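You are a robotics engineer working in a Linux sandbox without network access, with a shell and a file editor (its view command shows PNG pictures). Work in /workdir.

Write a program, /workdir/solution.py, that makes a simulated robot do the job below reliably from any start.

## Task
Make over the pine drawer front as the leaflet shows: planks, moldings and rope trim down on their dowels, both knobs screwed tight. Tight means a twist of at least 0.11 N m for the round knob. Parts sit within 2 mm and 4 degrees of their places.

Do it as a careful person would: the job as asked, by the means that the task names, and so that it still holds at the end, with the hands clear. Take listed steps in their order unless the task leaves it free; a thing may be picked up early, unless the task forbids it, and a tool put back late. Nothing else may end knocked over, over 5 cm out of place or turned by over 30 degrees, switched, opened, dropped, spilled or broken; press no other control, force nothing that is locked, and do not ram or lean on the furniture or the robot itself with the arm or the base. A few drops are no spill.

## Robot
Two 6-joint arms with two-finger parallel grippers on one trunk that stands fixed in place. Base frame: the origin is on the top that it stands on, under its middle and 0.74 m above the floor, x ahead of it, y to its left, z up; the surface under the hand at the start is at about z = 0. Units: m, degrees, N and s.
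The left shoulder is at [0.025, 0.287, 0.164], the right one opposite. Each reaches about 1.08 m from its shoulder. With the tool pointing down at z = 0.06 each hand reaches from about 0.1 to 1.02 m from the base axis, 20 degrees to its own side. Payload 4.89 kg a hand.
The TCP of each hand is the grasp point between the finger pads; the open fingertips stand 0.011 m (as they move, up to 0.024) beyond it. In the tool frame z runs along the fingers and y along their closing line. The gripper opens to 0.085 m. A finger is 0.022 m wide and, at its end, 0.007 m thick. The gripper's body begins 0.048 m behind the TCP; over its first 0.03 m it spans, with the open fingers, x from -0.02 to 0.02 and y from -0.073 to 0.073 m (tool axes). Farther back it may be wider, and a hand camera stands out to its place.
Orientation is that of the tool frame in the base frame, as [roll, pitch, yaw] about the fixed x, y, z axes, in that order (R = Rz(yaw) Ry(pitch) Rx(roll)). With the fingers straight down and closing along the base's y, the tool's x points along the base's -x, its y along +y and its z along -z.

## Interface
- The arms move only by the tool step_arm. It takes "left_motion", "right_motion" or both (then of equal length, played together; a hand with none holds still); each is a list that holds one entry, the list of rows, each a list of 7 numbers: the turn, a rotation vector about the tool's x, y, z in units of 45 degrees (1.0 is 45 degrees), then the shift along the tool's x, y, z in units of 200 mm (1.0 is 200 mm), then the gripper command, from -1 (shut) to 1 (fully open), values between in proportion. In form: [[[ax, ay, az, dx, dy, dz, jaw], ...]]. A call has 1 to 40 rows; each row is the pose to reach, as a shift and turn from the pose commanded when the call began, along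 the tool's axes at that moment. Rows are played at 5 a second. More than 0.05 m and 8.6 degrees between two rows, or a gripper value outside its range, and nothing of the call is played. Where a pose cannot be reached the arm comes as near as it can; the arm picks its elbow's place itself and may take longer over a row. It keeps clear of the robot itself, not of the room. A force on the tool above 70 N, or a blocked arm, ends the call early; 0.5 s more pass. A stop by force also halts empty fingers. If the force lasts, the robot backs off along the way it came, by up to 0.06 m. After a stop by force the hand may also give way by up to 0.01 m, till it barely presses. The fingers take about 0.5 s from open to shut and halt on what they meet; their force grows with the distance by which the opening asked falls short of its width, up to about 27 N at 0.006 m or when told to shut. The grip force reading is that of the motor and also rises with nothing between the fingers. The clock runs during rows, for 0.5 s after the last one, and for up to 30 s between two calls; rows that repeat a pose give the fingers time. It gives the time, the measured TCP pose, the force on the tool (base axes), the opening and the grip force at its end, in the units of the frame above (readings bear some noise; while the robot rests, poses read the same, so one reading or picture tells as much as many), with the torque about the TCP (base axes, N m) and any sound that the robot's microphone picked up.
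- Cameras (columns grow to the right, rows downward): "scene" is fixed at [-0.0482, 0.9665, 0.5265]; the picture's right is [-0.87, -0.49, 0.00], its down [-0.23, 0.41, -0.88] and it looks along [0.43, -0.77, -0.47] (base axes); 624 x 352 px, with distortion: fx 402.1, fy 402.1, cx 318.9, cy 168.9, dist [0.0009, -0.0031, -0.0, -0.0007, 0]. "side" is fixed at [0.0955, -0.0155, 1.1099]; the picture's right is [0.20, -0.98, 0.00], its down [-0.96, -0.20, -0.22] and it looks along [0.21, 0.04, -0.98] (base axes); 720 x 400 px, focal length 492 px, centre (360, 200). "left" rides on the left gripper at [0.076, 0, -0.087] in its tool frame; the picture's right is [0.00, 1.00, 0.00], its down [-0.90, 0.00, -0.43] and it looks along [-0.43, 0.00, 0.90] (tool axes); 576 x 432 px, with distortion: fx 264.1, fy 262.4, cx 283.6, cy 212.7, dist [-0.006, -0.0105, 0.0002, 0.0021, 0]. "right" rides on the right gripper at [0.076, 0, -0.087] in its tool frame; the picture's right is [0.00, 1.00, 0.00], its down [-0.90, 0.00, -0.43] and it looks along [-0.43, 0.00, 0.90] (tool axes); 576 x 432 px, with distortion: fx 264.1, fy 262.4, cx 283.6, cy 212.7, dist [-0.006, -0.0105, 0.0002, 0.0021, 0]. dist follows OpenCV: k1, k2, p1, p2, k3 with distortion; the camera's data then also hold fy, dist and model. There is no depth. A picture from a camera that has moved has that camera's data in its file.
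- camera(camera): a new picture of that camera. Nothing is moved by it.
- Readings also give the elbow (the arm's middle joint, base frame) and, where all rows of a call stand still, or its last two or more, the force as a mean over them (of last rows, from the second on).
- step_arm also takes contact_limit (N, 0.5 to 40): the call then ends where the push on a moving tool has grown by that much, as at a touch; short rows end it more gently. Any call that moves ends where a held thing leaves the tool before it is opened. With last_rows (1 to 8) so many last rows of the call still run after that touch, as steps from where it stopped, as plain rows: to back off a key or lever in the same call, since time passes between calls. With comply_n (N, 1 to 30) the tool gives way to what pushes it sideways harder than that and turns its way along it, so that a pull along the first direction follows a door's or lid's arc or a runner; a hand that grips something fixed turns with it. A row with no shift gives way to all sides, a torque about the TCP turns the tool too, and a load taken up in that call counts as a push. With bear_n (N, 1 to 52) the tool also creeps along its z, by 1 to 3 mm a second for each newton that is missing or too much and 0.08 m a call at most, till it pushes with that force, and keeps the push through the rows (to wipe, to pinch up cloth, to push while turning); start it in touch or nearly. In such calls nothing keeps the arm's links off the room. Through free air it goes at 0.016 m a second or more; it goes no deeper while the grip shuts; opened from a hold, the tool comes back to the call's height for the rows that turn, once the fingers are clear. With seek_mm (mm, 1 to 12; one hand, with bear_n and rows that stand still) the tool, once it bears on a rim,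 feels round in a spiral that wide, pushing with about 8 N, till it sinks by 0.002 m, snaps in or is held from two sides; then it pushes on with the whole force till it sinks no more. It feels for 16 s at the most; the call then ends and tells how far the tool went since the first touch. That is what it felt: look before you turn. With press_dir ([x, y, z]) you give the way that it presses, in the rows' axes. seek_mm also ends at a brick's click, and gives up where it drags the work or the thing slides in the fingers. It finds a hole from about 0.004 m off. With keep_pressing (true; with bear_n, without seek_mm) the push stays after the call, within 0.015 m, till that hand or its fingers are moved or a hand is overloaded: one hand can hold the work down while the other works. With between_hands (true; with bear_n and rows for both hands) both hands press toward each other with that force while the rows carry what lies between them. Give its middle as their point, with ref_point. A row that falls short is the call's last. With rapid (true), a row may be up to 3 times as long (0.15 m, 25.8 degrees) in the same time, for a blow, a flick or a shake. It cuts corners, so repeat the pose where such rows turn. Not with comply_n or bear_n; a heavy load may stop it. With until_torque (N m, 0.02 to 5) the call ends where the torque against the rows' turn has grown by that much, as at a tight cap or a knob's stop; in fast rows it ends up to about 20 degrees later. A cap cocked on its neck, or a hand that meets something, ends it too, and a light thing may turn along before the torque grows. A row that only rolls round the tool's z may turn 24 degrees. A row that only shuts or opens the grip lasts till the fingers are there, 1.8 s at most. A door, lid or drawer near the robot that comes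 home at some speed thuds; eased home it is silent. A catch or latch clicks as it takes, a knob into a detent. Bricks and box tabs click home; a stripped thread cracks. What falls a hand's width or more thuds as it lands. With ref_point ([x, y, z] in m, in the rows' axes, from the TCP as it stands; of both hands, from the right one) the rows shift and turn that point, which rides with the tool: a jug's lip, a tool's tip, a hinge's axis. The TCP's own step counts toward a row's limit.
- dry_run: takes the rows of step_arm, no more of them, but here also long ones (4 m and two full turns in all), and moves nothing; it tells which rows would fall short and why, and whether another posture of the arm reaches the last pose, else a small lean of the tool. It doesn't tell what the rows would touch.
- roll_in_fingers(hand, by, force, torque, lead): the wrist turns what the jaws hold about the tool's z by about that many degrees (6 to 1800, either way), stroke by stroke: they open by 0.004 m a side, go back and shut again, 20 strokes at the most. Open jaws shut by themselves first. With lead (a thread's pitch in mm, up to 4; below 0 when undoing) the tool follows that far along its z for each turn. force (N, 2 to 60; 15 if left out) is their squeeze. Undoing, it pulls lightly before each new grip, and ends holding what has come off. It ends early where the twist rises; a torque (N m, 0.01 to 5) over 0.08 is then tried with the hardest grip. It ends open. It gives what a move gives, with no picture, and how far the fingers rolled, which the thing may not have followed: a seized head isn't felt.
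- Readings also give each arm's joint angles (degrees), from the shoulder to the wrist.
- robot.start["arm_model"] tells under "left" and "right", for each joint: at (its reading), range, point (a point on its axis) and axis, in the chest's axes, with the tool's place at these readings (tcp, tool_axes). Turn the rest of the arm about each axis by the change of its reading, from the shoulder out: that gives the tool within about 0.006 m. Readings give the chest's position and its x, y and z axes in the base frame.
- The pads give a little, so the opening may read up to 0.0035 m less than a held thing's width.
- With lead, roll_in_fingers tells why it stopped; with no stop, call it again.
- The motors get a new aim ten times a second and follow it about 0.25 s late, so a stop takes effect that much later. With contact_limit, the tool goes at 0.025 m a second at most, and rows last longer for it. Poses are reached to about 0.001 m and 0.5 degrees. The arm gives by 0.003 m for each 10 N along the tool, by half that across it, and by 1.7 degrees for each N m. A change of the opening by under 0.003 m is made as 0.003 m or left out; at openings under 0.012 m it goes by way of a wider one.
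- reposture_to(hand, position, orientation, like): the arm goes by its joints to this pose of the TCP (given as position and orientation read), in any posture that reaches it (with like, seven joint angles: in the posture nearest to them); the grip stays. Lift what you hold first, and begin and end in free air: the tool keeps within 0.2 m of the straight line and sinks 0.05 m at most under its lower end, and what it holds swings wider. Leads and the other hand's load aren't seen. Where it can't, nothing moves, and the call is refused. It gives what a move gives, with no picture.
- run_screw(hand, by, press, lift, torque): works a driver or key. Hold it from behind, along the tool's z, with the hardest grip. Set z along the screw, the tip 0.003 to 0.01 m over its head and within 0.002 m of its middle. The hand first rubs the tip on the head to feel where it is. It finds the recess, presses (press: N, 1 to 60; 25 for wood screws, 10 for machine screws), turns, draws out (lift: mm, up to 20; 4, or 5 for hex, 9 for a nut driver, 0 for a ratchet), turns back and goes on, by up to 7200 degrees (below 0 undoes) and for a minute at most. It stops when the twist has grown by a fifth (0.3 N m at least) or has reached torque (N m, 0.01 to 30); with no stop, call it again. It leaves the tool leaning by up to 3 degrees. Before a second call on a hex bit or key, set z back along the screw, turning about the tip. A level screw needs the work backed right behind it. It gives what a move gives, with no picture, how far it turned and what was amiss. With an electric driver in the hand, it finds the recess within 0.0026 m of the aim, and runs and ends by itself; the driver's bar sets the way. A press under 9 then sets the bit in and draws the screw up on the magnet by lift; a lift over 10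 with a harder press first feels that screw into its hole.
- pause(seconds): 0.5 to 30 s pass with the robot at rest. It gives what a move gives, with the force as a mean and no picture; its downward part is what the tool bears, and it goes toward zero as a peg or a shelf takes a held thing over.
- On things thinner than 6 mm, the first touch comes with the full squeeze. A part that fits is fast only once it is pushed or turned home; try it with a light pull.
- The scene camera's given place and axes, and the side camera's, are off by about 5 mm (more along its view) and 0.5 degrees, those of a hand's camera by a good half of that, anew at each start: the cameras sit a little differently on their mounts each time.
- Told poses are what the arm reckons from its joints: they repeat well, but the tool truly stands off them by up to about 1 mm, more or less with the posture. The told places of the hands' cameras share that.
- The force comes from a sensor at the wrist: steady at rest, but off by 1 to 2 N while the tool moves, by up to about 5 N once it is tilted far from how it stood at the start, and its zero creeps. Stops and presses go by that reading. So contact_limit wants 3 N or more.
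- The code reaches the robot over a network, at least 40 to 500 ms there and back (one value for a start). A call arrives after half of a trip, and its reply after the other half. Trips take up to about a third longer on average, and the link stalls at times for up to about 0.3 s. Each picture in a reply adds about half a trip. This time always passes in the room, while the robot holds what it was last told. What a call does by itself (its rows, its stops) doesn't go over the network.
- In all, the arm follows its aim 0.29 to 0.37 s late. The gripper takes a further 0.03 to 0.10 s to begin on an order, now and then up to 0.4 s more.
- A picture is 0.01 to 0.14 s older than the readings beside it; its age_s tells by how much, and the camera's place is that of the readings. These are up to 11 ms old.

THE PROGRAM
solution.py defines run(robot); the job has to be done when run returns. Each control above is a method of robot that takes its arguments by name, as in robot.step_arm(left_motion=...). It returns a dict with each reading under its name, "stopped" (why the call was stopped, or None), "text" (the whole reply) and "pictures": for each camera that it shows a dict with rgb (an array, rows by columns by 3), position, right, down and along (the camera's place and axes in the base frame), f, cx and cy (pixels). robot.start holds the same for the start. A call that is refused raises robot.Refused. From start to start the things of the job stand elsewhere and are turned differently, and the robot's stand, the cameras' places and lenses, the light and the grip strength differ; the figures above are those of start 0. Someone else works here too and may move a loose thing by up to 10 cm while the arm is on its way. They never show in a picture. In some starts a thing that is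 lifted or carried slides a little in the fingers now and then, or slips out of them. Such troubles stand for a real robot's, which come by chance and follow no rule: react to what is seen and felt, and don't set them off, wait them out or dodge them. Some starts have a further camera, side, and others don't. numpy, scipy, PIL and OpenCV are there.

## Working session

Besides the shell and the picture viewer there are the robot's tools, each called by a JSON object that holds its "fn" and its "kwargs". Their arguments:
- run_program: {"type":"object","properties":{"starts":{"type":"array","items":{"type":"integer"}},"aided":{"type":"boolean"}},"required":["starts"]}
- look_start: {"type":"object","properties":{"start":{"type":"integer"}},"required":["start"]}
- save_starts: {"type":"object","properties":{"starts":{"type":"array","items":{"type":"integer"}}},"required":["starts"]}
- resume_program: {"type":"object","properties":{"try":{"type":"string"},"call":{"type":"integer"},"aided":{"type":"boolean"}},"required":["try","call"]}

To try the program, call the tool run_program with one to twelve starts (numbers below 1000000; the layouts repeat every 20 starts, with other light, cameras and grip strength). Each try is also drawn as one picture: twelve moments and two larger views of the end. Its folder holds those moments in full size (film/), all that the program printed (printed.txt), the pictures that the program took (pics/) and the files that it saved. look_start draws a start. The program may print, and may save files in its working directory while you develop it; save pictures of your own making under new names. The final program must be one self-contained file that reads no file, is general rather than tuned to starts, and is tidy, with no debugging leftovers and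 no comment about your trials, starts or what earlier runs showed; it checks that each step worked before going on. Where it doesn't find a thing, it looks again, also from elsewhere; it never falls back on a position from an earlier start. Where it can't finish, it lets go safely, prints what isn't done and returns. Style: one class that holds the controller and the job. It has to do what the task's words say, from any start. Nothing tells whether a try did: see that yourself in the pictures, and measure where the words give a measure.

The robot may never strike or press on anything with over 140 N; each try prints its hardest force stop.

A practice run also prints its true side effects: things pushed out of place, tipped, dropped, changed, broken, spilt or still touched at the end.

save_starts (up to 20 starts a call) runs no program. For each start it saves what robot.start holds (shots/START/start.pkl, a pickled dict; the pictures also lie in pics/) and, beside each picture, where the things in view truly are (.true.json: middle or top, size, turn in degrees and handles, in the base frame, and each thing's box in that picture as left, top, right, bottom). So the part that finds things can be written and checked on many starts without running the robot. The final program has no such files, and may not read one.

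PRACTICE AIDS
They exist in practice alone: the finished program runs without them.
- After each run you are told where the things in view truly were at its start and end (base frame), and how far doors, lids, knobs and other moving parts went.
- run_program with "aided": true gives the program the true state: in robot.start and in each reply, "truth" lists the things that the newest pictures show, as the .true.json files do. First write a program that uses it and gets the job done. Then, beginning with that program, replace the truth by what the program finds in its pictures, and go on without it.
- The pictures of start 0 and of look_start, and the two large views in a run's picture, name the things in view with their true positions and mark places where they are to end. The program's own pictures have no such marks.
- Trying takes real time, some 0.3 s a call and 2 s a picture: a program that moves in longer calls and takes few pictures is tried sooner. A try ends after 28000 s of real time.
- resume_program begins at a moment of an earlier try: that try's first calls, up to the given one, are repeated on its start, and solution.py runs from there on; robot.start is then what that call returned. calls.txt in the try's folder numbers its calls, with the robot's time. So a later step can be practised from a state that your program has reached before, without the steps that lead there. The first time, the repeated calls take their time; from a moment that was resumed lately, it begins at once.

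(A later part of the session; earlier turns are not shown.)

```bash
cd /workdir; cat > showtruth.py <<'E'
import json,glob,pickle,sys
for s in range(20):
    st=pickle.load(open(f'shots/{s}/start.pkl','rb'))
    print('=== start',s, st['left_position'],st['left_orientation'],st['right_position'],st['right_orientation'],st['chest position'], list(st['pictures']), st['pictures']['scene']['position'], st['pictures']['left']['rgb'].shape, st['pictures']['left']['f'])
    seen={}
    for f in glob.glob(f'shots/{s}/pics/*.true.json'):
        for t in json.load(open(f))['things']:
            seen[(t['name'],tuple(t['centre']))]=t
    for k in sorted(seen):
        t=seen[k]; print('  ',t['name'],t['centre'],t['size'],t['yaw'],t['tilt'],t['foot_top_z'], {a:b for a,b in t.items() if a not in('name','centre','size','yaw','tilt','foot_top_z','box')} or '')
E
python3 showtruth.py
```

```text
=== start 0 [0.5394, 0.1545, 0.3138] [180.0, 0.0, -179.9] [0.5392, -0.2923, 0.3216] [-180.0, 0.0, 180.0] [0.0, -0.0001, 0.1641] ['scene', 'right', 'left', 'side'] [-0.0482  0.9665  0.5265] (432, 576, 3) 264.1
   dark plank [0.346, 0.302, 0.015] [0.295, 0.034, 0.012] 1.0 0 [0.009, 0.021] 
   dark plank [0.356, 0.532, 0.014] [0.295, 0.034, 0.012] 13.0 9 [0.0, 0.027] 
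   drawer front leaflet [0.678, 0.114, 0.133] [0.42, 0.193, 0.265] -89.0 0 [0.0, 0.265] 
   drawer front work board [0.363, 0.074, 0.005] [0.9, 0.35, 0.009] -89.0 0 [0.0, 0.009] 
   drilled plank [0.345, 0.369, 0.015] [0.295, 0.034, 0.012] 1.0 0 [0.009, 0.021] 
   long molding [0.429, 0.076, 0.018] [0.339, 0.022, 0.017] -89.0 0 [0.009, 0.026] 
   long molding [0.483, 0.077, 0.018] [0.339, 0.022, 0.017] 91.0 0 [0.009, 0.026] 
   pine drawer front [0.298, 0.073, 0.028] [0.34, 0.166, 0.038] -89.0 0 [0.009, 0.047] 
   rope trim [0.371, -0.271, 0.017] [0.34, 0.014, 0.016] 1.0 0 [0.009, 0.025] 
   round knob [0.433, -0.144, 0.026] [0.036, 0.036, 0.035] -89.0 0 [0.009, 0.044] 
   round knob [0.435, -0.206, 0.026] [0.036, 0.036, 0.035] -89.0 0 [0.009, 0.044] 
   short molding [0.298, -0.147, 0.018] [0.149, 0.022, 0.017] -179.0 0 [0.009, 0.026] 
   short molding [0.3, -0.203, 0.018] [0.149, 0.022, 0.017] 1.0 0 [0.009, 0.026] 
=== start 1 [0.5355, 0.1652, 0.339] [180.0, 0.0, 180.0] [0.5199, -0.213, 0.3475] [180.0, 0.1, -180.0] [0.0001, -0.0, 0.1638] ['scene', 'right', 'left', 'side'] [0.1694 0.9509 0.431 ] (432, 576, 3) 264.1
   dark plank [0.361, 0.306, 0.015] [0.295, 0.034, 0.012] -3.0 0 [0.009, 0.021] 
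   dark plank [0.368, 0.44, 0.015] [0.295, 0.034, 0.012] -3.0 0 [0.009, 0.021] 
   drawer front leaflet [0.673, 0.071, 0.133] [0.42, 0.193, 0.265] -90.0 0 [0.0, 0.265] 
   drawer front work board [0.361, 0.077, 0.005] [0.9, 0.35, 0.009] -93.0 0 [0.0, 0.009] 
   drilled plank [0.365, 0.373, 0.015] [0.295, 0.034, 0.012] -3.0 0 [0.009, 0.021] 
   long molding [0.427, 0.074, 0.018] [0.339, 0.022, 0.017] -93.0 0 [0.009, 0.026] 
   long molding [0.481, 0.071, 0.018] [0.339, 0.022, 0.017] 87.0 0 [0.009, 0.026] 
   pine drawer front [0.297, 0.081, 0.028] [0.34, 0.166, 0.038] -93.0 0 [0.009, 0.047] 
   rope trim [0.344, -0.267, 0.017] [0.34, 0.014, 0.016] -3.0 0 [0.009, 0.025] 
   round knob [0.412, -0.208, 0.026] [0.036, 0.036, 0.035] -93.0 0 [0.009, 0.044] 
   round knob [0.415, -0.146, 0.026] [0.036, 0.036, 0.035] -93.0 0 [0.009, 0.044] 
   short molding [0.277, -0.194, 0.018] [0.149, 0.022, 0.017] -3.0 0 [0.009, 0.026] 
   short molding [0.28, -0.138, 0.018] [0.149, 0.022, 0.017] 177.0 0 [0.009, 0.026] 
=== start 2 [0.6154, 0.1527, 0.2931] [180.0, 0.0, 180.0] [0.5163, -0.2212, 0.3323] [180.0, 0.0, -180.0] [0.0, -0.0002, 0.1641] ['scene', 'right', 'left', 'side'] [-0.0079  0.9084  0.3673] (432, 576, 3) 264.1
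   dark plank [0.375, 0.304, 0.015] [0.295, 0.034, 0.012] 0.0 0 [0.009, 0.021] 
   dark plank [0.375, 0.438, 0.015] [0.295, 0.034, 0.012] 0.0 0 [0.009, 0.021] 
   drawer front leaflet [0.682, 0.076, 0.133] [0.42, 0.193, 0.265] -90.0 0 [0.0, 0.265] 
   drawer front work board [0.387, 0.076, 0.005] [0.9, 0.35, 0.009] -90.0 0 [0.0, 0.009] 
   drilled plank [0.375, 0.371, 0.015] [0.295, 0.034, 0.012] 0.0 0 [0.009, 0.021] 
   long molding [0.454, 0.1, 0.018] [0.339, 0.022, 0.017] -86.0 0 [0.009, 0.026] 
   long molding [0.506, 0.076, 0.018] [0.339, 0.022, 0.017] 90.0 0 [0.009, 0.026] 
   pine drawer front [0.307, 0.055, 0.028] [0.34, 0.166, 0.038] 87.0 0 [0.009, 0.047] 
   rope trim [0.387, -0.269, 0.017] [0.34, 0.014, 0.016] 0.0 0 [0.009, 0.025] 
   round knob [0.452, -0.206, 0.026] [0.036, 0.036, 0.035] -90.0 0 [0.009, 0.044] 
   round knob [0.452, -0.144, 0.026] [0.036, 0.036, 0.035] -90.0 0 [0.009, 0.044] 
   short molding [0.317, -0.199, 0.018] [0.149, 0.022, 0.017] 0.0 0 [0.009, 0.026] 
   short molding [0.317, -0.144, 0.018] [0.149, 0.022, 0.017] -180.0 0 [0.009, 0.026] 
=== start 3 [0.5565, 0.0697, 0.2845] [-180.0, 0.0, -180.0] [0.4328, -0.3568, 0.3472] [179.9, 0.0, -180.0] [-0.0002, 0.0001, 0.164] ['scene', 'right', 'left', 'side'] [0.1246 0.8521 0.4703] (432, 576, 3) 264.1
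   dark plank [0.366, 0.247, 0.015] [0.295, 0.034, 0.012] -1.0 0 [0.009, 0.021] 
   dark plank [0.368, 0.381, 0.015] [0.295, 0.034, 0.012] -1.0 0 [0.009, 0.021] 
   drawer front leaflet [0.682, 0.01, 0.133] [0.42, 0.193, 0.265] -90.0 0 [0.0, 0.265] 
   drawer front work board [0.375, 0.019, 0.005] [0.9, 0.35, 0.009] -91.0 0 [0.0, 0.009] 
   drilled plank [0.367, 0.314, 0.015] [0.295, 0.034, 0.012] -1.0 0 [0.009, 0.021] 
   long molding [0.44, 0.018, 0.018] [0.339, 0.022, 0.017] -91.0 0 [0.009, 0.026] 
   long molding [0.507, -0.061, 0.018] [0.339, 0.022, 0.017] 94.0 0 [0.009, 0.026] 
   pine drawer front [0.31, 0.02, 0.028] [0.34, 0.166, 0.038] -91.0 0 [0.009, 0.047] 
   rope trim [0.369, -0.326, 0.017] [0.34, 0.014, 0.016] -1.0 0 [0.009, 0.025] 
   round knob [0.432, -0.28, 0.026] [0.036, 0.036, 0.035] -20.0 0 [0.009, 0.044] 
   round knob [0.436, -0.202, 0.026] [0.036, 0.036, 0.035] -91.0 0 [0.009, 0.044] 
   short molding [0.3, -0.255, 0.018] [0.149, 0.022, 0.017] -1.0 0 [0.009, 0.026] 
   short molding [0.301, -0.2, 0.018] [0.149, 0.022, 0.017] 179.0 0 [0.009, 0.026] 
=== start 4 [0.5515, 0.1036, 0.3177] [-180.0, 0.0, -179.9] [0.5087, -0.4133, 0.2538] [-180.0, 0.1, -179.9] [0.0001, 0.0001, 0.1641] ['scene', 'right', 'left', 'side'] [0.0361 0.7723 0.539 ] (432, 576, 3) 264.1
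   dark plank [0.381, 0.25, 0.015] [0.295, 0.034, 0.012] -1.0 0 [0.009, 0.021] 
   dark plank [0.382, 0.384, 0.015] [0.295, 0.034, 0.012] -1.0 0 [0.009, 0.021] 
   drawer front leaflet [0.684, 0.039, 0.133] [0.42, 0.193, 0.265] -90.0 0 [0.0, 0.265] 
   drawer front work board [0.39, 0.021, 0.005] [0.9, 0.35, 0.009] -91.0 0 [0.0, 0.009] 
   drilled plank [0.382, 0.317, 0.015] [0.295, 0.034, 0.012] -1.0 0 [0.009, 0.021] 
   long molding [0.456, 0.021, 0.018] [0.339, 0.022, 0.017] -91.0 0 [0.009, 0.026] 
   long molding [0.509, 0.02, 0.018] [0.339, 0.022, 0.017] 89.0 0 [0.009, 0.026] 
   pine drawer front [0.325, 0.022, 0.028] [0.34, 0.166, 0.038] -91.0 0 [0.009, 0.047] 
   rope trim [0.386, -0.324, 0.017] [0.34, 0.014, 0.016] -1.0 0 [0.009, 0.025] 
   round knob [0.452, -0.261, 0.026] [0.036, 0.036, 0.035] -91.0 0 [0.009, 0.044] 
   round knob [0.453, -0.199, 0.026] [0.036, 0.036, 0.035] -91.0 0 [0.009, 0.044] 
   short molding [0.317, -0.253, 0.018] [0.149, 0.022, 0.017] -1.0 0 [0.009, 0.026] 
   short molding [0.318, -0.198, 0.018] [0.149, 0.022, 0.017] 179.0 0 [0.009, 0.026] 
=== start 5 [0.6752, 0.2723, 0.2693] [-180.0, 0.0, 180.0] [0.4811, -0.2888, 0.3216] [180.0, 0.1, 180.0] [0.0001, -0.0, 0.1641] ['scene', 'right', 'left', 'side'] [0.1475 1.0118 0.449 ] (432, 576, 3) 264.1
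   dark plank [0.346, 0.5, 0.015] [0.295, 0.034, 0.012] 160.0 0 [0.009, 0.021] 
   dark plank [0.351, 0.302, 0.015] [0.295, 0.034, 0.012] 1.0 0 [0.009, 0.021] 
   drawer front leaflet [0.682, 0.076, 0.133] [0.42, 0.193, 0.265] -90.0 0 [0.0, 0.265] 
   drilled plank [0.349, 0.369, 0.015] [0.295, 0.034, 0.012] 1.0 0 [0.009, 0.021] 
   long molding [0.434, 0.076, 0.018] [0.339, 0.022, 0.017] -89.0 0 [0.009, 0.026] 
   long molding [0.488, 0.077, 0.018] [0.339, 0.022, 0.017] 91.0 0 [0.009, 0.026] 
   pine drawer front [0.303, 0.072, 0.028] [0.34, 0.166, 0.038] -89.0 0 [0.009, 0.047] 
   rope trim [0.377, -0.271, 0.017] [0.34, 0.014, 0.016] 1.0 0 [0.009, 0.025] 
   round knob [0.439, -0.144, 0.026] [0.036, 0.036, 0.035] -89.0 0 [0.009, 0.044] 
   round knob [0.441, -0.206, 0.026] [0.036, 0.036, 0.035] -89.0 0 [0.009, 0.044] 
   short molding [0.304, -0.147, 0.018] [0.149, 0.022, 0.017] -179.0 0 [0.009, 0.026] 
   short molding [0.306, -0.203, 0.018] [0.149, 0.022, 0.017] 1.0 0 [0.009, 0.026] 
=== start 6 [0.5444, 0.1359, 0.2493] [-180.0, 0.0, 180.0] [0.5923, -0.2349, 0.2713] [180.0, 0.1, 180.0] [-0.0, 0.0001, 0.1639] ['scene', 'right', 'left', 'side'] [0.6043 1.2857 0.3737] (432, 576, 3) 264.1
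   dark plank [0.347, 0.298, 0.015] [0.295, 0.034, 0.012] 0.0 0 [0.009, 0.021] 
   dark plank [0.348, 0.432, 0.015] [0.295, 0.034, 0.012] 0.0 0 [0.009, 0.021] 
   drawer front leaflet [0.679, 0.047, 0.133] [0.42, 0.193, 0.265] -89.0 0 [0.0, 0.265] 
   drawer front work board [0.357, 0.069, 0.005] [0.9, 0.35, 0.009] -90.0 0 [0.0, 0.009] 
   drilled plank [0.348, 0.365, 0.015] [0.295, 0.034, 0.012] 0.0 0 [0.009, 0.021] 
   long molding [0.423, 0.069, 0.018] [0.339, 0.022, 0.017] -90.0 0 [0.009, 0.026] 
   long molding [0.476, 0.068, 0.018] [0.339, 0.022, 0.017] 90.0 0 [0.009, 0.026] 
   pine drawer front [0.292, 0.07, 0.028] [0.34, 0.166, 0.038] -90.0 0 [0.009, 0.047] 
   rope trim [0.354, -0.276, 0.017] [0.34, 0.014, 0.016] 0.0 0 [0.009, 0.025] 
   round knob [0.42, -0.213, 0.026] [0.036, 0.036, 0.035] -90.0 0 [0.009, 0.044] 
   round knob [0.42, -0.151, 0.026] [0.036, 0.036, 0.035] -90.0 0 [0.009, 0.044] 
   short molding [0.285, -0.205, 0.018] [0.149, 0.022, 0.017] 0.0 0 [0.009, 0.026] 
   short molding [0.285, -0.15, 0.018] [0.149, 0.022, 0.017] 180.0 0 [0.009, 0.026] 
=== start 7 [0.538, 0.1581, 0.3342] [-180.0, 0.0, -179.9] [0.6284, -0.3003, 0.3027] [180.0, 0.0, -180.0] [0.0001, 0.0, 0.1641] ['scene', 'right', 'left', 'side'] [-0.0914  0.8649  0.502 ] (432, 576, 3) 264.1
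   dark plank [0.325, 0.304, 0.015] [0.295, 0.034, 0.012] 0.0 0 [0.009, 0.021] 
   dark plank [0.325, 0.438, 0.015] [0.295, 0.034, 0.012] 0.0 0 [0.009, 0.021] 
   drawer front leaflet [0.628, 0.069, 0.133] [0.42, 0.193, 0.265] -90.0 0 [0.0, 0.265] 
   drawer front work board [0.337, 0.076, 0.005] [0.9, 0.35, 0.009] -90.0 0 [0.0, 0.009] 
   drilled plank [0.325, 0.371, 0.015] [0.295, 0.034, 0.012] 0.0 0 [0.009, 0.021] 
   long molding [0.403, 0.076, 0.018] [0.339, 0.022, 0.017] -90.0 0 [0.009, 0.026] 
   long molding [0.449, 0.057, 0.018] [0.339, 0.022, 0.017] 93.0 0 [0.009, 0.026] 
   pine drawer front [0.272, 0.076, 0.028] [0.34, 0.166, 0.038] -90.0 0 [0.009, 0.047] 
   rope trim [0.337, -0.269, 0.017] [0.34, 0.014, 0.016] 0.0 0 [0.009, 0.025] 
   round knob [0.402, -0.144, 0.026] [0.036, 0.036, 0.035] -90.0 0 [0.009, 0.044] 
   round knob [0.417, -0.204, 0.026] [0.036, 0.036, 0.035] -69.0 0 [0.009, 0.044] 
   short molding [0.267, -0.199, 0.018] [0.149, 0.022, 0.017] 0.0 0 [0.009, 0.026] 
   short molding [0.267, -0.144, 0.018] [0.149, 0.022, 0.017] -180.0 0 [0.009, 0.026] 
=== start 8 [0.6108, 0.1726, 0.3011] [179.9, 0.0, -179.8] [0.5125, -0.2289, 0.312] [179.9, 0.0, 179.8] [0.0002, 0.0, 0.1641] ['scene', 'right', 'left', 'side'] [-0.1161  0.9069  0.4476] (432, 576, 3) 264.1
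   dark plank [0.375, 0.304, 0.015] [0.295, 0.034, 0.012] 0.0 0 [0.009, 0.021] 
   dark plank [0.382, 0.474, 0.015] [0.295, 0.034, 0.012] 161.0 0 [0.009, 0.021] 
   drawer front leaflet [0.677, 0.081, 0.133] [0.42, 0.193, 0.265] -89.0 0 [0.0, 0.265] 
   drawer front work board [0.387, 0.076, 0.005] [0.9, 0.35, 0.009] -90.0 0 [0.0, 0.009] 
   drilled plank [0.375, 0.371, 0.015] [0.295, 0.034, 0.012] 0.0 0 [0.009, 0.021] 
   long molding [0.453, 0.076, 0.018] [0.339, 0.022, 0.017] -90.0 0 [0.009, 0.026] 
   long molding [0.506, 0.076, 0.018] [0.339, 0.022, 0.017] 90.0 0 [0.009, 0.026] 
   pine drawer front [0.322, 0.076, 0.028] [0.34, 0.166, 0.038] -90.0 0 [0.009, 0.047] 
   rope trim [0.387, -0.269, 0.017] [0.34, 0.014, 0.016] 0.0 0 [0.009, 0.025] 
   round knob [0.452, -0.206, 0.026] [0.036, 0.036, 0.035] -90.0 0 [0.009, 0.044] 
   round knob [0.452, -0.144, 0.026] [0.036, 0.036, 0.035] -90.0 0 [0.009, 0.044] 
   short molding [0.317, -0.199, 0.018] [0.149, 0.022, 0.017] 0.0 0 [0.009, 0.026] 
   short molding [0.317, -0.144, 0.018] [0.149, 0.022, 0.017] -180.0 0 [0.009, 0.026] 
=== start 9 [0.537, 0.1618, 0.3369] [-180.0, 0.1, -180.0] [0.5927, -0.3087, 0.2565] [180.0, 0.0, -179.9] [0.0003, 0.0001, 0.164] ['scene', 'right', 'left', 'side'] [0.0231 0.8814 0.5143] (432, 576, 3) 264.1
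   dark plank [0.349, 0.299, 0.015] [0.295, 0.034, 0.012] -1.0 0 [0.009, 0.021] 
   dark plank [0.35, 0.433, 0.015] [0.295, 0.034, 0.012] -1.0 0 [0.009, 0.021] 
   drawer front leaflet [0.667, 0.064, 0.133] [0.42, 0.193, 0.265] -88.0 0 [0.0, 0.265] 
   drawer front work board [0.358, 0.071, 0.005] [0.9, 0.35, 0.009] -91.0 0 [0.0, 0.009] 
   drilled plank [0.35, 0.366, 0.015] [0.295, 0.034, 0.012] -1.0 0 [0.009, 0.021] 
   long molding [0.424, 0.07, 0.018] [0.339, 0.022, 0.017] -91.0 0 [0.009, 0.026] 
   long molding [0.478, 0.07, 0.018] [0.339, 0.022, 0.017] 89.0 0 [0.009, 0.026] 
   pine drawer front [0.293, 0.072, 0.028] [0.34, 0.166, 0.038] -91.0 0 [0.009, 0.047] 
   rope trim [0.374, -0.263, 0.017] [0.34, 0.014, 0.016] 178.0 0 [0.009, 0.025] 
   round knob [0.42, -0.211, 0.026] [0.036, 0.036, 0.035] -91.0 0 [0.009, 0.044] 
   round knob [0.421, -0.149, 0.026] [0.036, 0.036, 0.035] -91.0 0 [0.009, 0.044] 
   short molding [0.285, -0.203, 0.018] [0.149, 0.022, 0.017] -1.0 0 [0.009, 0.026] 
   short molding [0.286, -0.148, 0.018] [0.149, 0.022, 0.017] 179.0 0 [0.009, 0.026] 
=== start 10 [0.5256, 0.1954, 0.2711] [180.0, 0.0, 179.9] [0.4916, -0.2707, 0.3314] [-180.0, 0.0, 179.9] [-0.0001, -0.0001, 0.1639] ['scene', 'right', 'left', 'side'] [0.0288 0.9178 0.4723] (432, 576, 3) 264.1
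   dark plank [0.325, 0.304, 0.015] [0.295, 0.034, 0.012] 0.0 0 [0.009, 0.021] 
   dark plank [0.325, 0.438, 0.015] [0.295, 0.034, 0.012] 0.0 0 [0.009, 0.021] 
   drawer front leaflet [0.633, 0.101, 0.133] [0.42, 0.193, 0.265] -90.0 0 [0.0, 0.265] 
   drawer front work board [0.337, 0.076, 0.005] [0.9, 0.35, 0.009] -90.0 0 [0.0, 0.009] 
   drilled plank [0.325, 0.371, 0.015] [0.295, 0.034, 0.012] 0.0 0 [0.009, 0.021] 
   long molding [0.403, 0.076, 0.018] [0.339, 0.022, 0.017] -90.0 0 [0.009, 0.026] 
   long molding [0.456, 0.076, 0.018] [0.339, 0.022, 0.017] 90.0 0 [0.009, 0.026] 
   pine drawer front [0.272, 0.076, 0.028] [0.34, 0.166, 0.038] -90.0 0 [0.009, 0.047] 
   rope trim [0.337, -0.269, 0.017] [0.34, 0.014, 0.016] 0.0 0 [0.009, 0.025] 
   round knob [0.402, -0.144, 0.026] [0.036, 0.036, 0.035] -90.0 0 [0.009, 0.044] 
   round knob [0.417, -0.202, 0.026] [0.036, 0.036, 0.035] 129.0 0 [0.009, 0.044] 
   short molding [0.267, -0.199, 0.018] [0.149, 0.022, 0.017] 0.0 0 [0.009, 0.026] 
   short molding [0.267, -0.144, 0.018] [0.149, 0.022, 0.017] -180.0 0 [0.009, 0.026] 
=== start 11 [0.6594, 0.2089, 0.2705] [-180.0, 0.0, -180.0] [0.5966, -0.2564, 0.3306] [-179.9, -0.1, -180.0] [-0.0002, -0.0001, 0.1641] ['scene', 'right', 'left', 'side'] [0.0603 0.8923 0.4081] (432, 576, 3) 264.1
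   dark plank [0.369, 0.298, 0.015] [0.295, 0.034, 0.012] -1.0 0 [0.009, 0.021] 
   dark plank [0.371, 0.432, 0.015] [0.295, 0.034, 0.012] -1.0 0 [0.009, 0.021] 
   drawer front leaflet [0.68, 0.102, 0.133] [0.42, 0.193, 0.265] -89.0 0 [0.0, 0.265] 
   drawer front work board [0.379, 0.07, 0.005] [0.9, 0.35, 0.009] -91.0 0 [0.0, 0.009] 
   drilled plank [0.37, 0.365, 0.015] [0.295, 0.034, 0.012] -1.0 0 [0.009, 0.021] 
   long molding [0.445, 0.069, 0.018] [0.339, 0.022, 0.017] -91.0 0 [0.009, 0.026] 
   long molding [0.499, 0.069, 0.018] [0.339, 0.022, 0.017] 89.0 0 [0.009, 0.026] 
   pine drawer front [0.314, 0.071, 0.028] [0.34, 0.166, 0.038] -91.0 0 [0.009, 0.047] 
   rope trim [0.376, -0.275, 0.017] [0.34, 0.014, 0.016] -1.0 0 [0.009, 0.025] 
   round knob [0.442, -0.213, 0.026] [0.036, 0.036, 0.035] -91.0 0 [0.009, 0.044] 
   round knob [0.451, -0.152, 0.026] [0.036, 0.036, 0.035] -1.0 0 [0.009, 0.044] 
   short molding [0.307, -0.205, 0.018] [0.149, 0.022, 0.017] -1.0 0 [0.009, 0.026] 
   short molding [0.307, -0.149, 0.018] [0.149, 0.022, 0.017] 179.0 0 [0.009, 0.026] 
=== start 12 [0.5403, 0.1523, 0.3082] [180.0, 0.1, 180.0] [0.555, -0.2475, 0.2662] [180.0, 0.0, -180.0] [0.0001, 0.0001, 0.164] ['scene', 'right', 'left', 'side'] [0.4572 0.8984 0.549 ] (432, 576, 3) 264.1
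   dark plank [0.314, 0.432, 0.015] [0.295, 0.034, 0.012] 1.0 0 [0.009, 0.021] 
   dark plank [0.316, 0.298, 0.015] [0.295, 0.034, 0.012] 1.0 0 [0.009, 0.021] 
   drawer front leaflet [0.632, 0.076, 0.133] [0.42, 0.193, 0.265] -90.0 0 [0.0, 0.265] 
   drawer front work board [0.331, 0.07, 0.005] [0.9, 0.35, 0.009] -89.0 0 [0.0, 0.009] 
   drilled plank [0.315, 0.365, 0.015] [0.295, 0.034, 0.012] 1.0 0 [0.009, 0.021] 
   long molding [0.397, 0.071, 0.018] [0.339, 0.022, 0.017] -89.0 0 [0.009, 0.026] 
   long molding [0.45, 0.071, 0.018] [0.339, 0.022, 0.017] 91.0 0 [0.009, 0.026] 
   pine drawer front [0.266, 0.069, 0.028] [0.34, 0.166, 0.038] -89.0 0 [0.009, 0.047] 
   rope trim [0.336, -0.275, 0.017] [0.34, 0.014, 0.016] 1.0 0 [0.009, 0.025] 
   round knob [0.399, -0.149, 0.026] [0.036, 0.036, 0.035] -89.0 0 [0.009, 0.044] 
   round knob [0.413, -0.218, 0.026] [0.036, 0.036, 0.035] 51.0 0 [0.009, 0.044] 
   short molding [0.264, -0.151, 0.018] [0.149, 0.022, 0.017] -179.0 0 [0.009, 0.026] 
   short molding [0.265, -0.206, 0.018] [0.149, 0.022, 0.017] 1.0 0 [0.009, 0.026] 
=== start 13 [0.6409, 0.0921, 0.27] [180.0, 0.0, -179.9] [0.5519, -0.3372, 0.2624] [-179.9, -0.1, -179.7] [0.0, 0.0, 0.1638] ['scene', 'right', 'left', 'side'] [-0.0652  0.7871  0.4447] (432, 576, 3) 264.1
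   dark plank [0.306, 0.248, 0.015] [0.295, 0.034, 0.012] 0.0 0 [0.009, 0.021] 
   dark plank [0.306, 0.382, 0.015] [0.295, 0.034, 0.012] 0.0 0 [0.009, 0.021] 
   drawer front leaflet [0.632, -0.068, 0.133] [0.42, 0.193, 0.265] -90.0 0 [0.0, 0.265] 
   drawer front work board [0.319, 0.02, 0.005] [0.9, 0.35, 0.009] -90.0 0 [0.0, 0.009] 
   drilled plank [0.306, 0.315, 0.015] [0.295, 0.034, 0.012] 0.0 0 [0.009, 0.021] 
   long molding [0.384, 0.02, 0.018] [0.339, 0.022, 0.017] -90.0 0 [0.009, 0.026] 
   long molding [0.438, 0.021, 0.018] [0.339, 0.022, 0.017] 90.0 0 [0.009, 0.026] 
   pine drawer front [0.254, 0.02, 0.028] [0.34, 0.166, 0.038] -90.0 0 [0.009, 0.047] 
   rope trim [0.319, -0.325, 0.017] [0.34, 0.014, 0.016] 0.0 0 [0.009, 0.025] 
   round knob [0.384, -0.262, 0.026] [0.036, 0.036, 0.035] -90.0 0 [0.009, 0.044] 
   round knob [0.384, -0.2, 0.026] [0.036, 0.036, 0.035] -90.0 0 [0.009, 0.044] 
   short molding [0.249, -0.255, 0.018] [0.149, 0.022, 0.017] 0.0 0 [0.009, 0.026] 
   short molding [0.249, -0.2, 0.018] [0.149, 0.022, 0.017] -180.0 0 [0.009, 0.026] 
=== start 14 [0.5423, 0.144, 0.32] [-180.0, 0.0, -180.0] [0.5061, -0.2418, 0.3134] [-180.0, 0.0, 180.0] [-0.0001, 0.0, 0.1641] ['scene', 'right', 'left', 'side'] [0.462  0.9622 0.3258] (432, 576, 3) 264.1
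   dark plank [0.352, 0.304, 0.015] [0.295, 0.034, 0.012] 0.0 0 [0.009, 0.021] 
   dark plank [0.353, 0.438, 0.015] [0.295, 0.034, 0.012] 0.0 0 [0.009, 0.021] 
   drawer front leaflet [0.667, 0.046, 0.133] [0.42, 0.193, 0.265] -86.0 0 [0.0, 0.265] 
   drawer front work board [0.363, 0.076, 0.005] [0.9, 0.35, 0.009] -90.0 0 [0.0, 0.009] 
   drilled plank [0.353, 0.371, 0.015] [0.295, 0.034, 0.012] 0.0 0 [0.009, 0.021] 
   long molding [0.429, 0.075, 0.018] [0.339, 0.022, 0.017] -90.0 0 [0.009, 0.026] 
   long molding [0.482, 0.075, 0.018] [0.339, 0.022, 0.017] 90.0 0 [0.009, 0.026] 
   pine drawer front [0.298, 0.076, 0.028] [0.34, 0.166, 0.038] -90.0 0 [0.009, 0.047] 
   rope trim [0.361, -0.269, 0.017] [0.34, 0.014, 0.016] 0.0 0 [0.009, 0.025] 
   round knob [0.418, -0.224, 0.026] [0.036, 0.036, 0.035] 89.0 0 [0.009, 0.044] 
   round knob [0.427, -0.145, 0.026] [0.036, 0.036, 0.035] -90.0 0 [0.009, 0.044] 
   short molding [0.292, -0.199, 0.018] [0.149, 0.022, 0.017] 0.0 0 [0.009, 0.026] 
   short molding [0.292, -0.144, 0.018] [0.149, 0.022, 0.017] 180.0 0 [0.009, 0.026] 
=== start 15 [0.5291, 0.1871, 0.3349] [180.0, 0.0, 180.0] [0.5074, -0.2396, 0.3136] [180.0, 0.0, 180.0] [-0.0001, 0.0001, 0.164] ['scene', 'right', 'left', 'side'] [-0.0023  0.8921  0.4485] (432, 576, 3) 264.1
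   dark plank [0.372, 0.3, 0.015] [0.295, 0.034, 0.012] -1.0 0 [0.009, 0.021] 
   dark plank [0.374, 0.434, 0.015] [0.295, 0.034, 0.012] -1.0 0 [0.009, 0.021] 
   drawer front leaflet [0.682, 0.076, 0.133] [0.42, 0.193, 0.265] -90.0 0 [0.0, 0.265] 
   drawer front work board [0.38, 0.071, 0.005] [0.9, 0.35, 0.009] -91.0 0 [0.0, 0.009] 
   drilled plank [0.373, 0.367, 0.015] [0.295, 0.034, 0.012] -1.0 0 [0.009, 0.021] 
   long molding [0.446, 0.07, 0.018] [0.339, 0.022, 0.017] -91.0 0 [0.009, 0.026] 
   long molding [0.499, 0.069, 0.018] [0.339, 0.022, 0.017] 89.0 0 [0.009, 0.026] 
   pine drawer front [0.315, 0.073, 0.028] [0.34, 0.166, 0.038] -91.0 0 [0.009, 0.047] 
   rope trim [0.374, -0.273, 0.017] [0.34, 0.014, 0.016] -1.0 0 [0.009, 0.025] 
   round knob [0.44, -0.212, 0.026] [0.036, 0.036, 0.035] -91.0 0 [0.009, 0.044] 
   round knob [0.441, -0.15, 0.026] [0.036, 0.036, 0.035] -91.0 0 [0.009, 0.044] 
   short molding [0.287, -0.198, 0.018] [0.149, 0.022, 0.017] -170.0 0 [0.009, 0.026] 
   short molding [0.306, -0.147, 0.018] [0.149, 0.022, 0.017] 179.0 0 [0.009, 0.026] 
=== start 16 [0.5575, 0.0634, 0.339] [-180.0, 0.0, -180.0] [0.605, -0.393, 0.2808] [-180.0, 0.0, -180.0] [-0.0001, 0.0, 0.164] ['scene', 'right', 'left', 'side'] [-0.2005  1.1932  0.6612] (432, 576, 3) 264.1
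   dark plank [0.328, 0.458, 0.015] [0.295, 0.034, 0.012] 10.0 0 [0.009, 0.021] 
   dark plank [0.331, 0.253, 0.015] [0.295, 0.034, 0.012] 0.0 0 [0.009, 0.021] 
   drawer front leaflet [0.632, 0.026, 0.133] [0.42, 0.193, 0.265] -90.0 0 [0.0, 0.265] 
   drawer front work board [0.342, 0.025, 0.005] [0.9, 0.35, 0.009] -90.0 0 [0.0, 0.009] 
   drilled plank [0.331, 0.32, 0.015] [0.295, 0.034, 0.012] 0.0 0 [0.009, 0.021] 
   long molding [0.407, 0.024, 0.018] [0.339, 0.022, 0.017] -90.0 0 [0.009, 0.026] 
   long molding [0.461, 0.024, 0.018] [0.339, 0.022, 0.017] 90.0 0 [0.009, 0.026] 
   pine drawer front [0.277, 0.025, 0.028] [0.34, 0.166, 0.038] -90.0 0 [0.009, 0.047] 
   rope trim [0.34, -0.32, 0.017] [0.34, 0.014, 0.016] 0.0 0 [0.009, 0.025] 
   round knob [0.405, -0.258, 0.026] [0.036, 0.036, 0.035] -90.0 0 [0.009, 0.044] 
   round knob [0.405, -0.196, 0.026] [0.036, 0.036, 0.035] -90.0 0 [0.009, 0.044] 
   short molding [0.27, -0.25, 0.018] [0.149, 0.022, 0.017] 0.0 0 [0.009, 0.026] 
   short molding [0.27, -0.195, 0.018] [0.149, 0.022, 0.017] 180.0 0 [0.009, 0.026] 
=== start 17 [0.5069, 0.241, 0.331] [180.0, 0.0, -180.0] [0.5079, -0.2379, 0.2967] [180.0, 0.0, -180.0] [-0.0002, -0.0, 0.1639] ['scene', 'right', 'left', 'side'] [0.1812 0.9722 0.3549] (432, 576, 3) 264.1
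   dark plank [0.375, 0.304, 0.015] [0.295, 0.034, 0.012] 0.0 0 [0.009, 0.021] 
   dark plank [0.375, 0.438, 0.015] [0.295, 0.034, 0.012] 0.0 0 [0.009, 0.021] 
   drawer front leaflet [0.679, 0.108, 0.133] [0.42, 0.193, 0.265] -92.0 0 [0.0, 0.265] 
   drawer front work board [0.387, 0.076, 0.005] [0.9, 0.35, 0.009] -90.0 0 [0.0, 0.009] 
   drilled plank [0.375, 0.371, 0.015] [0.295, 0.034, 0.012] 0.0 0 [0.009, 0.021] 
   long molding [0.453, 0.076, 0.018] [0.339, 0.022, 0.017] -90.0 0 [0.009, 0.026] 
   long molding [0.507, 0.091, 0.018] [0.339, 0.022, 0.017] 85.0 0 [0.009, 0.026] 
   pine drawer front [0.322, 0.076, 0.028] [0.34, 0.166, 0.038] -90.0 0 [0.009, 0.047] 
   rope trim [0.387, -0.269, 0.017] [0.34, 0.014, 0.016] 0.0 0 [0.009, 0.025] 
   round knob [0.452, -0.206, 0.026] [0.036, 0.036, 0.035] -90.0 0 [0.009, 0.044] 
   round knob [0.452, -0.144, 0.026] [0.036, 0.036, 0.035] -90.0 0 [0.009, 0.044] 
   short molding [0.317, -0.199, 0.018] [0.149, 0.022, 0.017] 0.0 0 [0.009, 0.026] 
   short molding [0.317, -0.144, 0.018] [0.149, 0.022, 0.017] -180.0 0 [0.009, 0.026] 
=== start 18 [0.4741, 0.0154, 0.2708] [-179.9, 0.0, -180.0] [0.6103, -0.494, 0.2703] [-180.0, 0.0, -180.0] [0.0001, -0.0001, 0.1641] ['scene', 'right', 'left', 'side'] [0.0424 0.823  0.4111] (432, 576, 3) 264.1
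   dark plank [0.346, 0.337, 0.015] [0.295, 0.034, 0.012] 0.0 0 [0.009, 0.021] 
   dark plank [0.347, 0.203, 0.015] [0.295, 0.034, 0.012] 0.0 0 [0.009, 0.021] 
   drawer front leaflet [0.673, -0.008, 0.133] [0.42, 0.193, 0.265] -93.0 0 [0.0, 0.265] 
   drawer front work board [0.361, -0.025, 0.005] [0.9, 0.35, 0.009] -90.0 0 [0.0, 0.009] 
   drilled plank [0.347, 0.27, 0.015] [0.295, 0.034, 0.012] 0.0 0 [0.009, 0.021] 
   long molding [0.427, -0.024, 0.018] [0.339, 0.022, 0.017] -90.0 0 [0.009, 0.026] 
   long molding [0.48, -0.024, 0.018] [0.339, 0.022, 0.017] 90.0 0 [0.009, 0.026] 
   pine drawer front [0.296, -0.025, 0.028] [0.34, 0.166, 0.038] -90.0 0 [0.009, 0.047] 
   rope trim [0.364, -0.37, 0.017] [0.34, 0.014, 0.016] 0.0 0 [0.009, 0.025] 
   round knob [0.428, -0.306, 0.026] [0.036, 0.036, 0.035] -90.0 0 [0.009, 0.044] 
   round knob [0.428, -0.244, 0.026] [0.036, 0.036, 0.035] -90.0 0 [0.009, 0.044] 
   short molding [0.293, -0.301, 0.018] [0.149, 0.022, 0.017] 0.0 0 [0.009, 0.026] 
   short molding [0.293, -0.245, 0.018] [0.149, 0.022, 0.017] -180.0 0 [0.009, 0.026] 
=== start 19 [0.6459, 0.2845, 0.2538] [-180.0, 0.0, -180.0] [0.5543, -0.236, 0.3525] [180.0, 0.0, 179.9] [-0.0001, 0.0001, 0.164] ['scene', 'right', 'left', 'side'] [-0.0479  0.8114  0.5413] (432, 576, 3) 264.1
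   dark plank [0.349, 0.434, 0.015] [0.295, 0.034, 0.012] 2.0 0 [0.009, 0.021] 
   dark plank [0.353, 0.3, 0.015] [0.295, 0.034, 0.012] 2.0 0 [0.009, 0.021] 
   drawer front leaflet [0.678, 0.163, 0.133] [0.42, 0.193, 0.265] -88.0 0 [0.0, 0.265] 
   drawer front work board [0.371, 0.073, 0.005] [0.9, 0.35, 0.009] -88.0 0 [0.0, 0.009] 
   drilled plank [0.351, 0.367, 0.015] [0.295, 0.034, 0.012] 2.0 0 [0.009, 0.021] 
   long molding [0.437, 0.075, 0.018] [0.339, 0.022, 0.017] -88.0 0 [0.009, 0.026] 
   long molding [0.49, 0.076, 0.018] [0.339, 0.022, 0.017] 92.0 0 [0.009, 0.026] 
   pine drawer front [0.306, 0.071, 0.028] [0.34, 0.166, 0.038] -88.0 0 [0.009, 0.047] 
   rope trim [0.381, -0.272, 0.017] [0.34, 0.014, 0.016] 2.0 0 [0.009, 0.025] 
   round knob [0.442, -0.145, 0.026] [0.036, 0.036, 0.035] -88.0 0 [0.009, 0.044] 
   round knob [0.444, -0.207, 0.026] [0.036, 0.036, 0.035] -88.0 0 [0.009, 0.044] 
   short molding [0.307, -0.149, 0.018] [0.149, 0.022, 0.017] -178.0 0 [0.009, 0.026] 
   short molding [0.309, -0.204, 0.018] [0.149, 0.022, 0.017] 2.0 0 [0.009, 0.026] 
```

```bash
cd /workdir; python3 -c "
import cv2,numpy as np
ims=[cv2.imread(f'shots/{s}/pics/000_side.png') for s in range(20)]
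print([i.shape for i in ims])
ims=[cv2.resize(i,(720,400)) for i in ims]
cv2.imwrite('pics/side_a.png',np.vstack([np.hstack(ims[i:i+2]) for i in range(0,6,2)]))
a=cv2.imread('shots/0/pics/000_left.png')
cv2.imwrite('pics/l0.png',cv2.resize(cv2.rotate(a,cv2.ROTATE_180),None,fx=2.5,fy=2.5,interpolation=cv2.INTER_CUBIC))
"
```

```text
[(400, 720, 3), (400, 720, 3), (400, 720, 3), (400, 720, 3), (400, 720, 3), (400, 720, 3), (400, 720, 3), (400, 720, 3), (400, 720, 3), (400, 720, 3), (400, 720, 3), (400, 720, 3), (400, 720, 3), (400, 720, 3), (400, 720, 3), (400, 720, 3), (400, 720, 3), (400, 720, 3), (400, 720, 3), (400, 720, 3)]
```

View /workdir/pics/side_a.png

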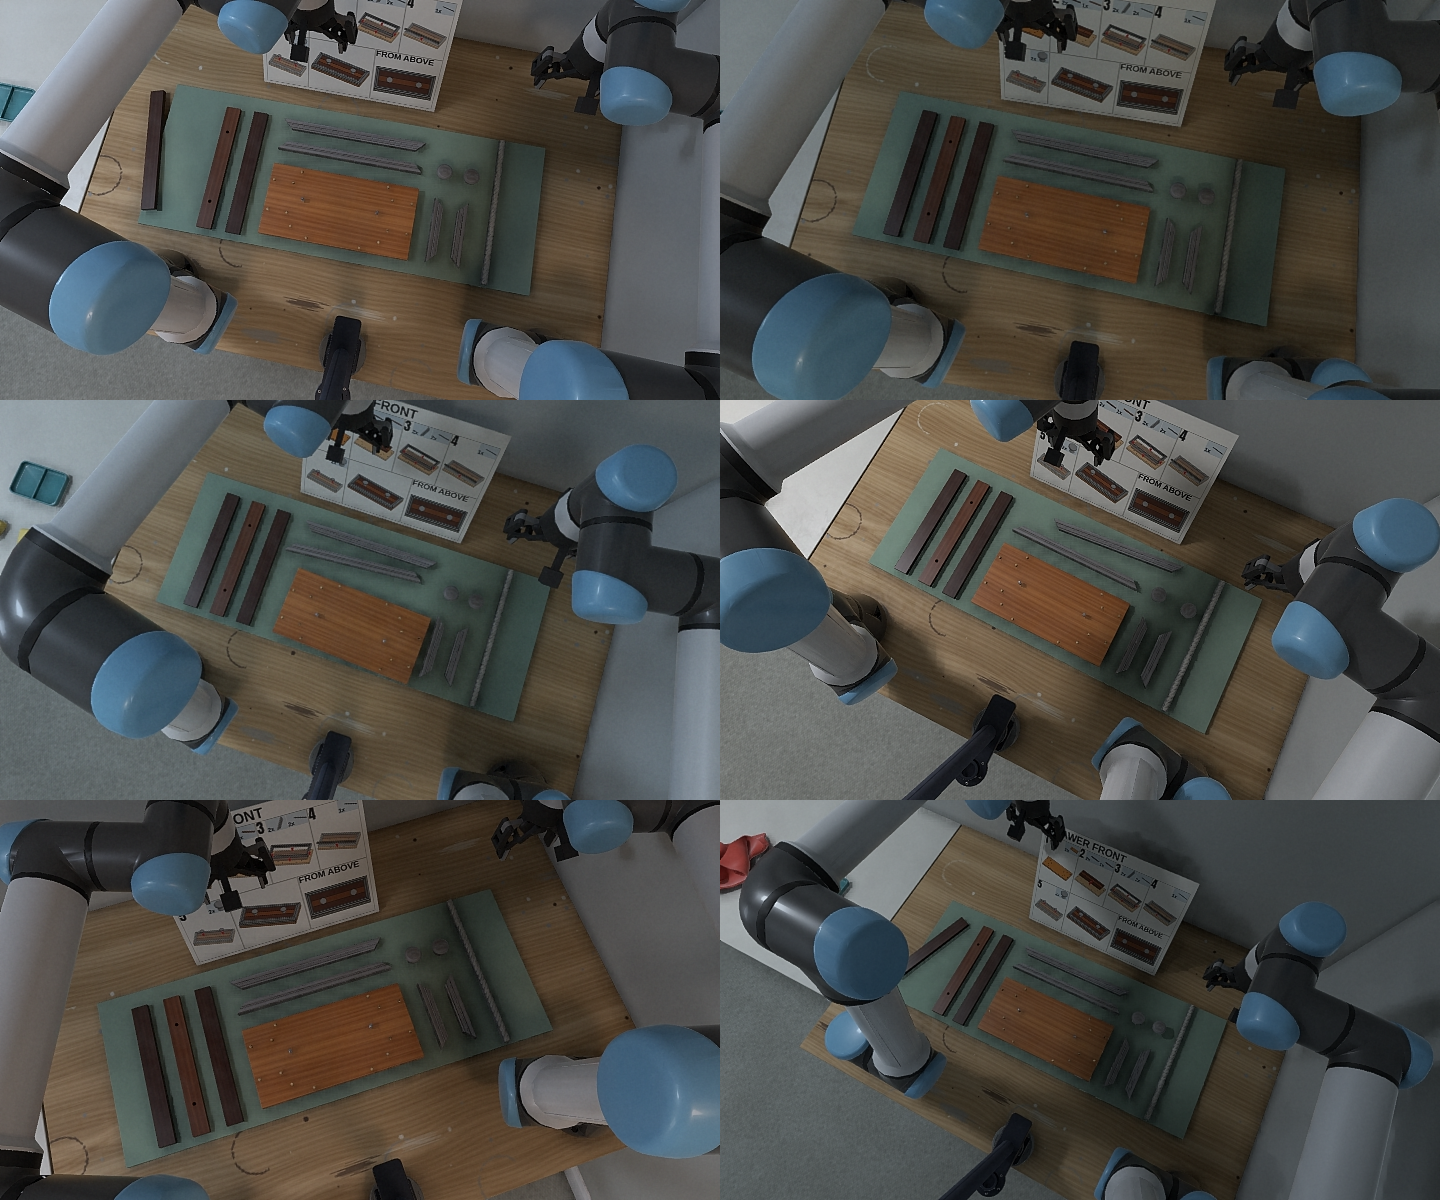

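View /workdir/pics/l0.png

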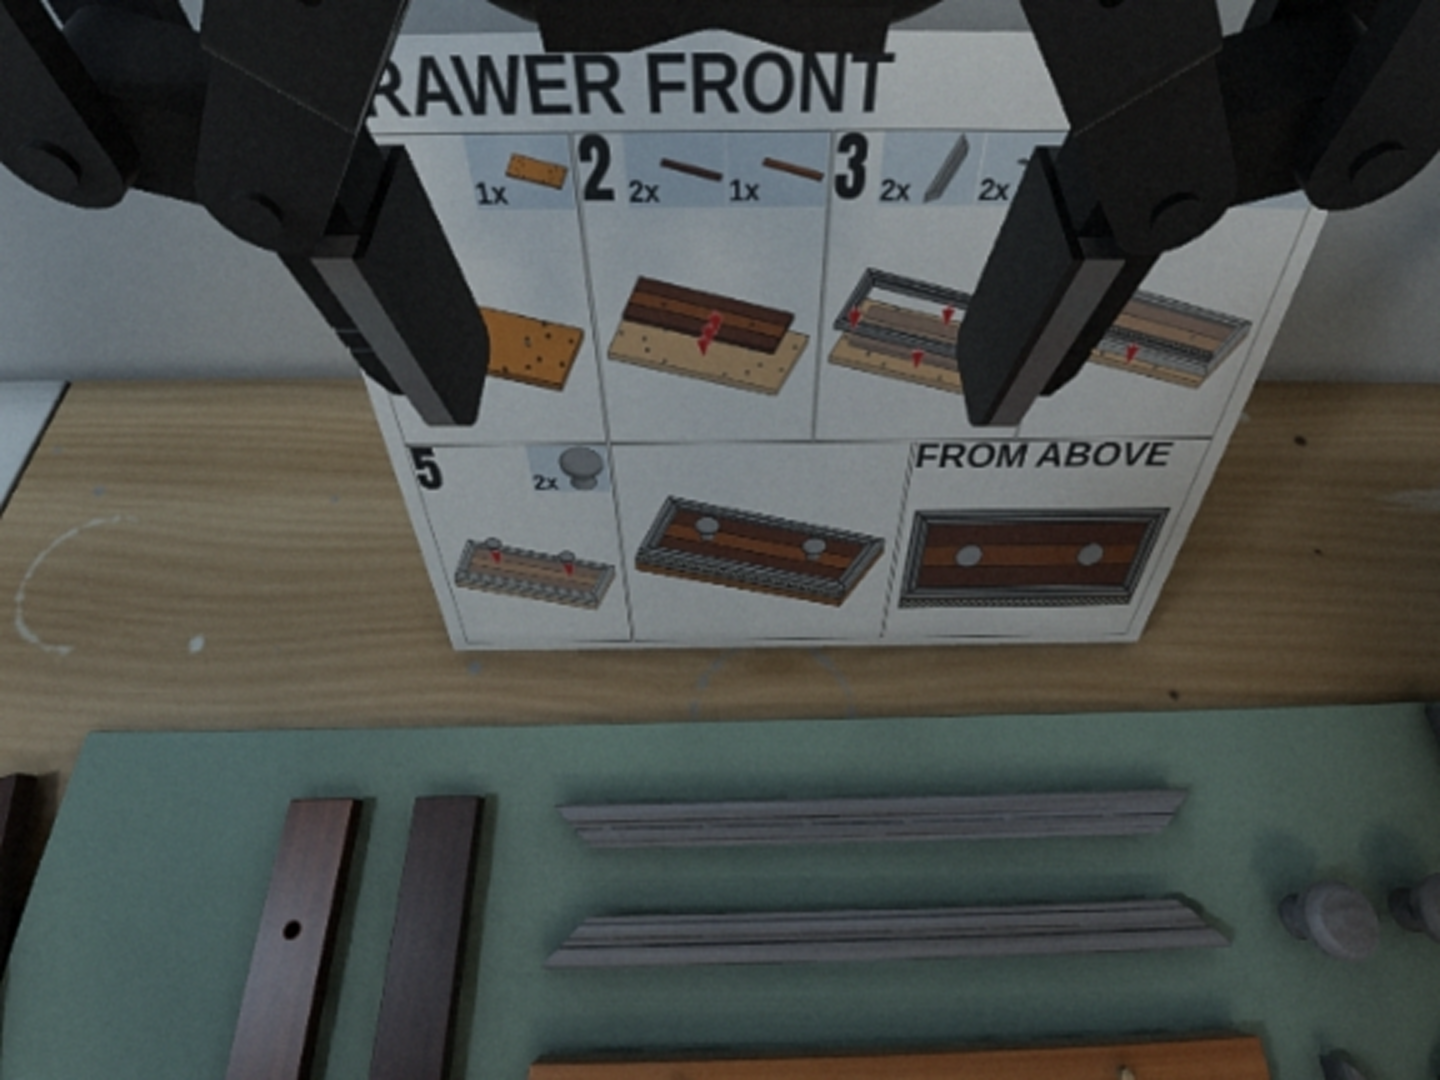

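```bash
mkdir -p /workdir/dev && cd /workdir && cat > dev/base.py <<'E'
import numpy as np, pickle, math
from scipy.spatial.transform import Rotation as Rot

def down(yaw=0.0, lean=0.0):
    """tool pointing down; yaw about base z; lean about tool y (positive: camera looks more nearly straight down)"""
    return Rot.from_euler('z',yaw,degrees=True).as_matrix() @ np.diag([-1.,1.,-1.]) @ Rot.from_euler('y',lean,degrees=True).as_matrix()
CAM=np.array([0.076,0,-0.087])
class B:
    def __init__(s,robot):
        s.r=robot; s.last=robot.start; s.jaw={'left':1.0,'right':1.0}; s.n=0; s.shots=[]
    def pose(s,h):
        return np.array(s.last[h+'_position'],float), Rot.from_euler('xyz',s.last[h+'_orientation'],degrees=True).as_matrix()
    def rows(s,h,p,R,jaw,step=0.04,ang=8.0,hold=1):
        p0,R0=s.pose(h)
        d=R0.T@(np.array(p)-p0); rv=np.degrees(Rot.from_matrix(R0.T@R).as_rotvec())
        n=max(1,int(math.ceil(max(np.linalg.norm(d)/step,np.linalg.norm(rv)/ang))))
        rows=[list(rv*k/n/45)+list(d*k/n/0.2)+[jaw] for k in range(1,n+1)]
        return [[float(x) for x in r] for r in rows+[rows[-1]]*hold]
    def move(s,h,p,R=None,jaw=None,step=0.04,ang=8.0,hold=1,**kw):
        if R is None: R=s.pose(h)[1]
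        if jaw is not None: s.jaw[h]=jaw
        rows=s.rows(h,p,R,s.jaw[h],step,ang,hold)
        s.last=s.r.step_arm(**{h+'_motion':[rows]},**kw)
        q,Q=s.pose(h)
        print(h,'t',s.last['time'],'at',q.round(4),'err mm',((q-p)*1000).round(1),'deg',np.degrees(Rot.from_matrix(Q@R.T).as_rotvec()).round(2),'F',s.last[h+'_wrist_force'],'open',s.last[h+'_opening'],s.last['stopped'], list(s.last.get('pictures',{})))
        return s.last
    def view(s,h,target,dist,yaw=0,lean=25.5,**kw):
        R=down(yaw,lean); al=R@np.array([-0.431,0,0.9024])
        s.move(h,np.array(target)-al*dist-R@CAM,R,**kw)
        return s.shot(h)
    def shot(s,h):
        r=s.r.camera(camera=h); s.shots.append(r); return r
    def save(s,name='shots.pkl'):
        pickle.dump(s.shots,open(name,'wb'))
E
cat > dev/ex1.py <<'E'
def run(robot):
    b=B(robot)
    print(robot.start.get('truth'))
    b.move('right',[0.35,-0.35,0.3],down(0))
    b.move('left',[0.35,0.15,0.3],down(0))
    r=b.view('left',[0.66,0.114,0.13],0.3,0,-25)
    print({k:v for k,v in r.items() if k!='pictures'})
    b.view('left',[0.64,0.0,0.07],0.17,0,-20)
    b.view('left',[0.68,0.0,0.17],0.17,0,-20)
    b.view('left',[0.68,0.114,0.17],0.17,0,-20)
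    b.view('left',[0.68,0.22,0.17],0.17,0,-20)
    b.view('left',[0.64,0.18,0.07],0.17,0,-20)
    b.move('left',[0.35,0.15,0.2],down(0))
    b.view('left',[0.33,0.073,0.03],0.25,0,25.5)
    b.view('left',[0.32,0.16,0.03],0.17,0,25.5)
    b.view('left',[0.32,0.0,0.03],0.17,0,25.5)
    b.view('left',[0.32,0.0,0.03],0.17,0,0)
    b.view('left',[0.32,0.16,0.03],0.17,0,0)
    b.view('left',[0.46,0.2,0.02],0.17,0,0)
    b.view('left',[0.46,0.2,0.02],0.17,-90,0)
    b.move('left',[0.35,0.35,0.2],down(0))
    b.view('left',[0.38,0.38,0.02],0.33,0,25.5)
    b.view('right',[0.38,-0.2,0.02],0.33,0,25.5)
    b.view('right',[0.45,-0.18,0.02],0.17,0,0)
    b.view('right',[0.45,-0.18,0.02],0.17,0,-25)
    b.view('right',[0.27,-0.2,0.02],0.17,0,0)
    b.view('right',[0.32,-0.2,0.02],0.17,0,25)
    b.save()
E
cat dev/base.py dev/ex1.py > solution.py
```

```text
(no output)
```

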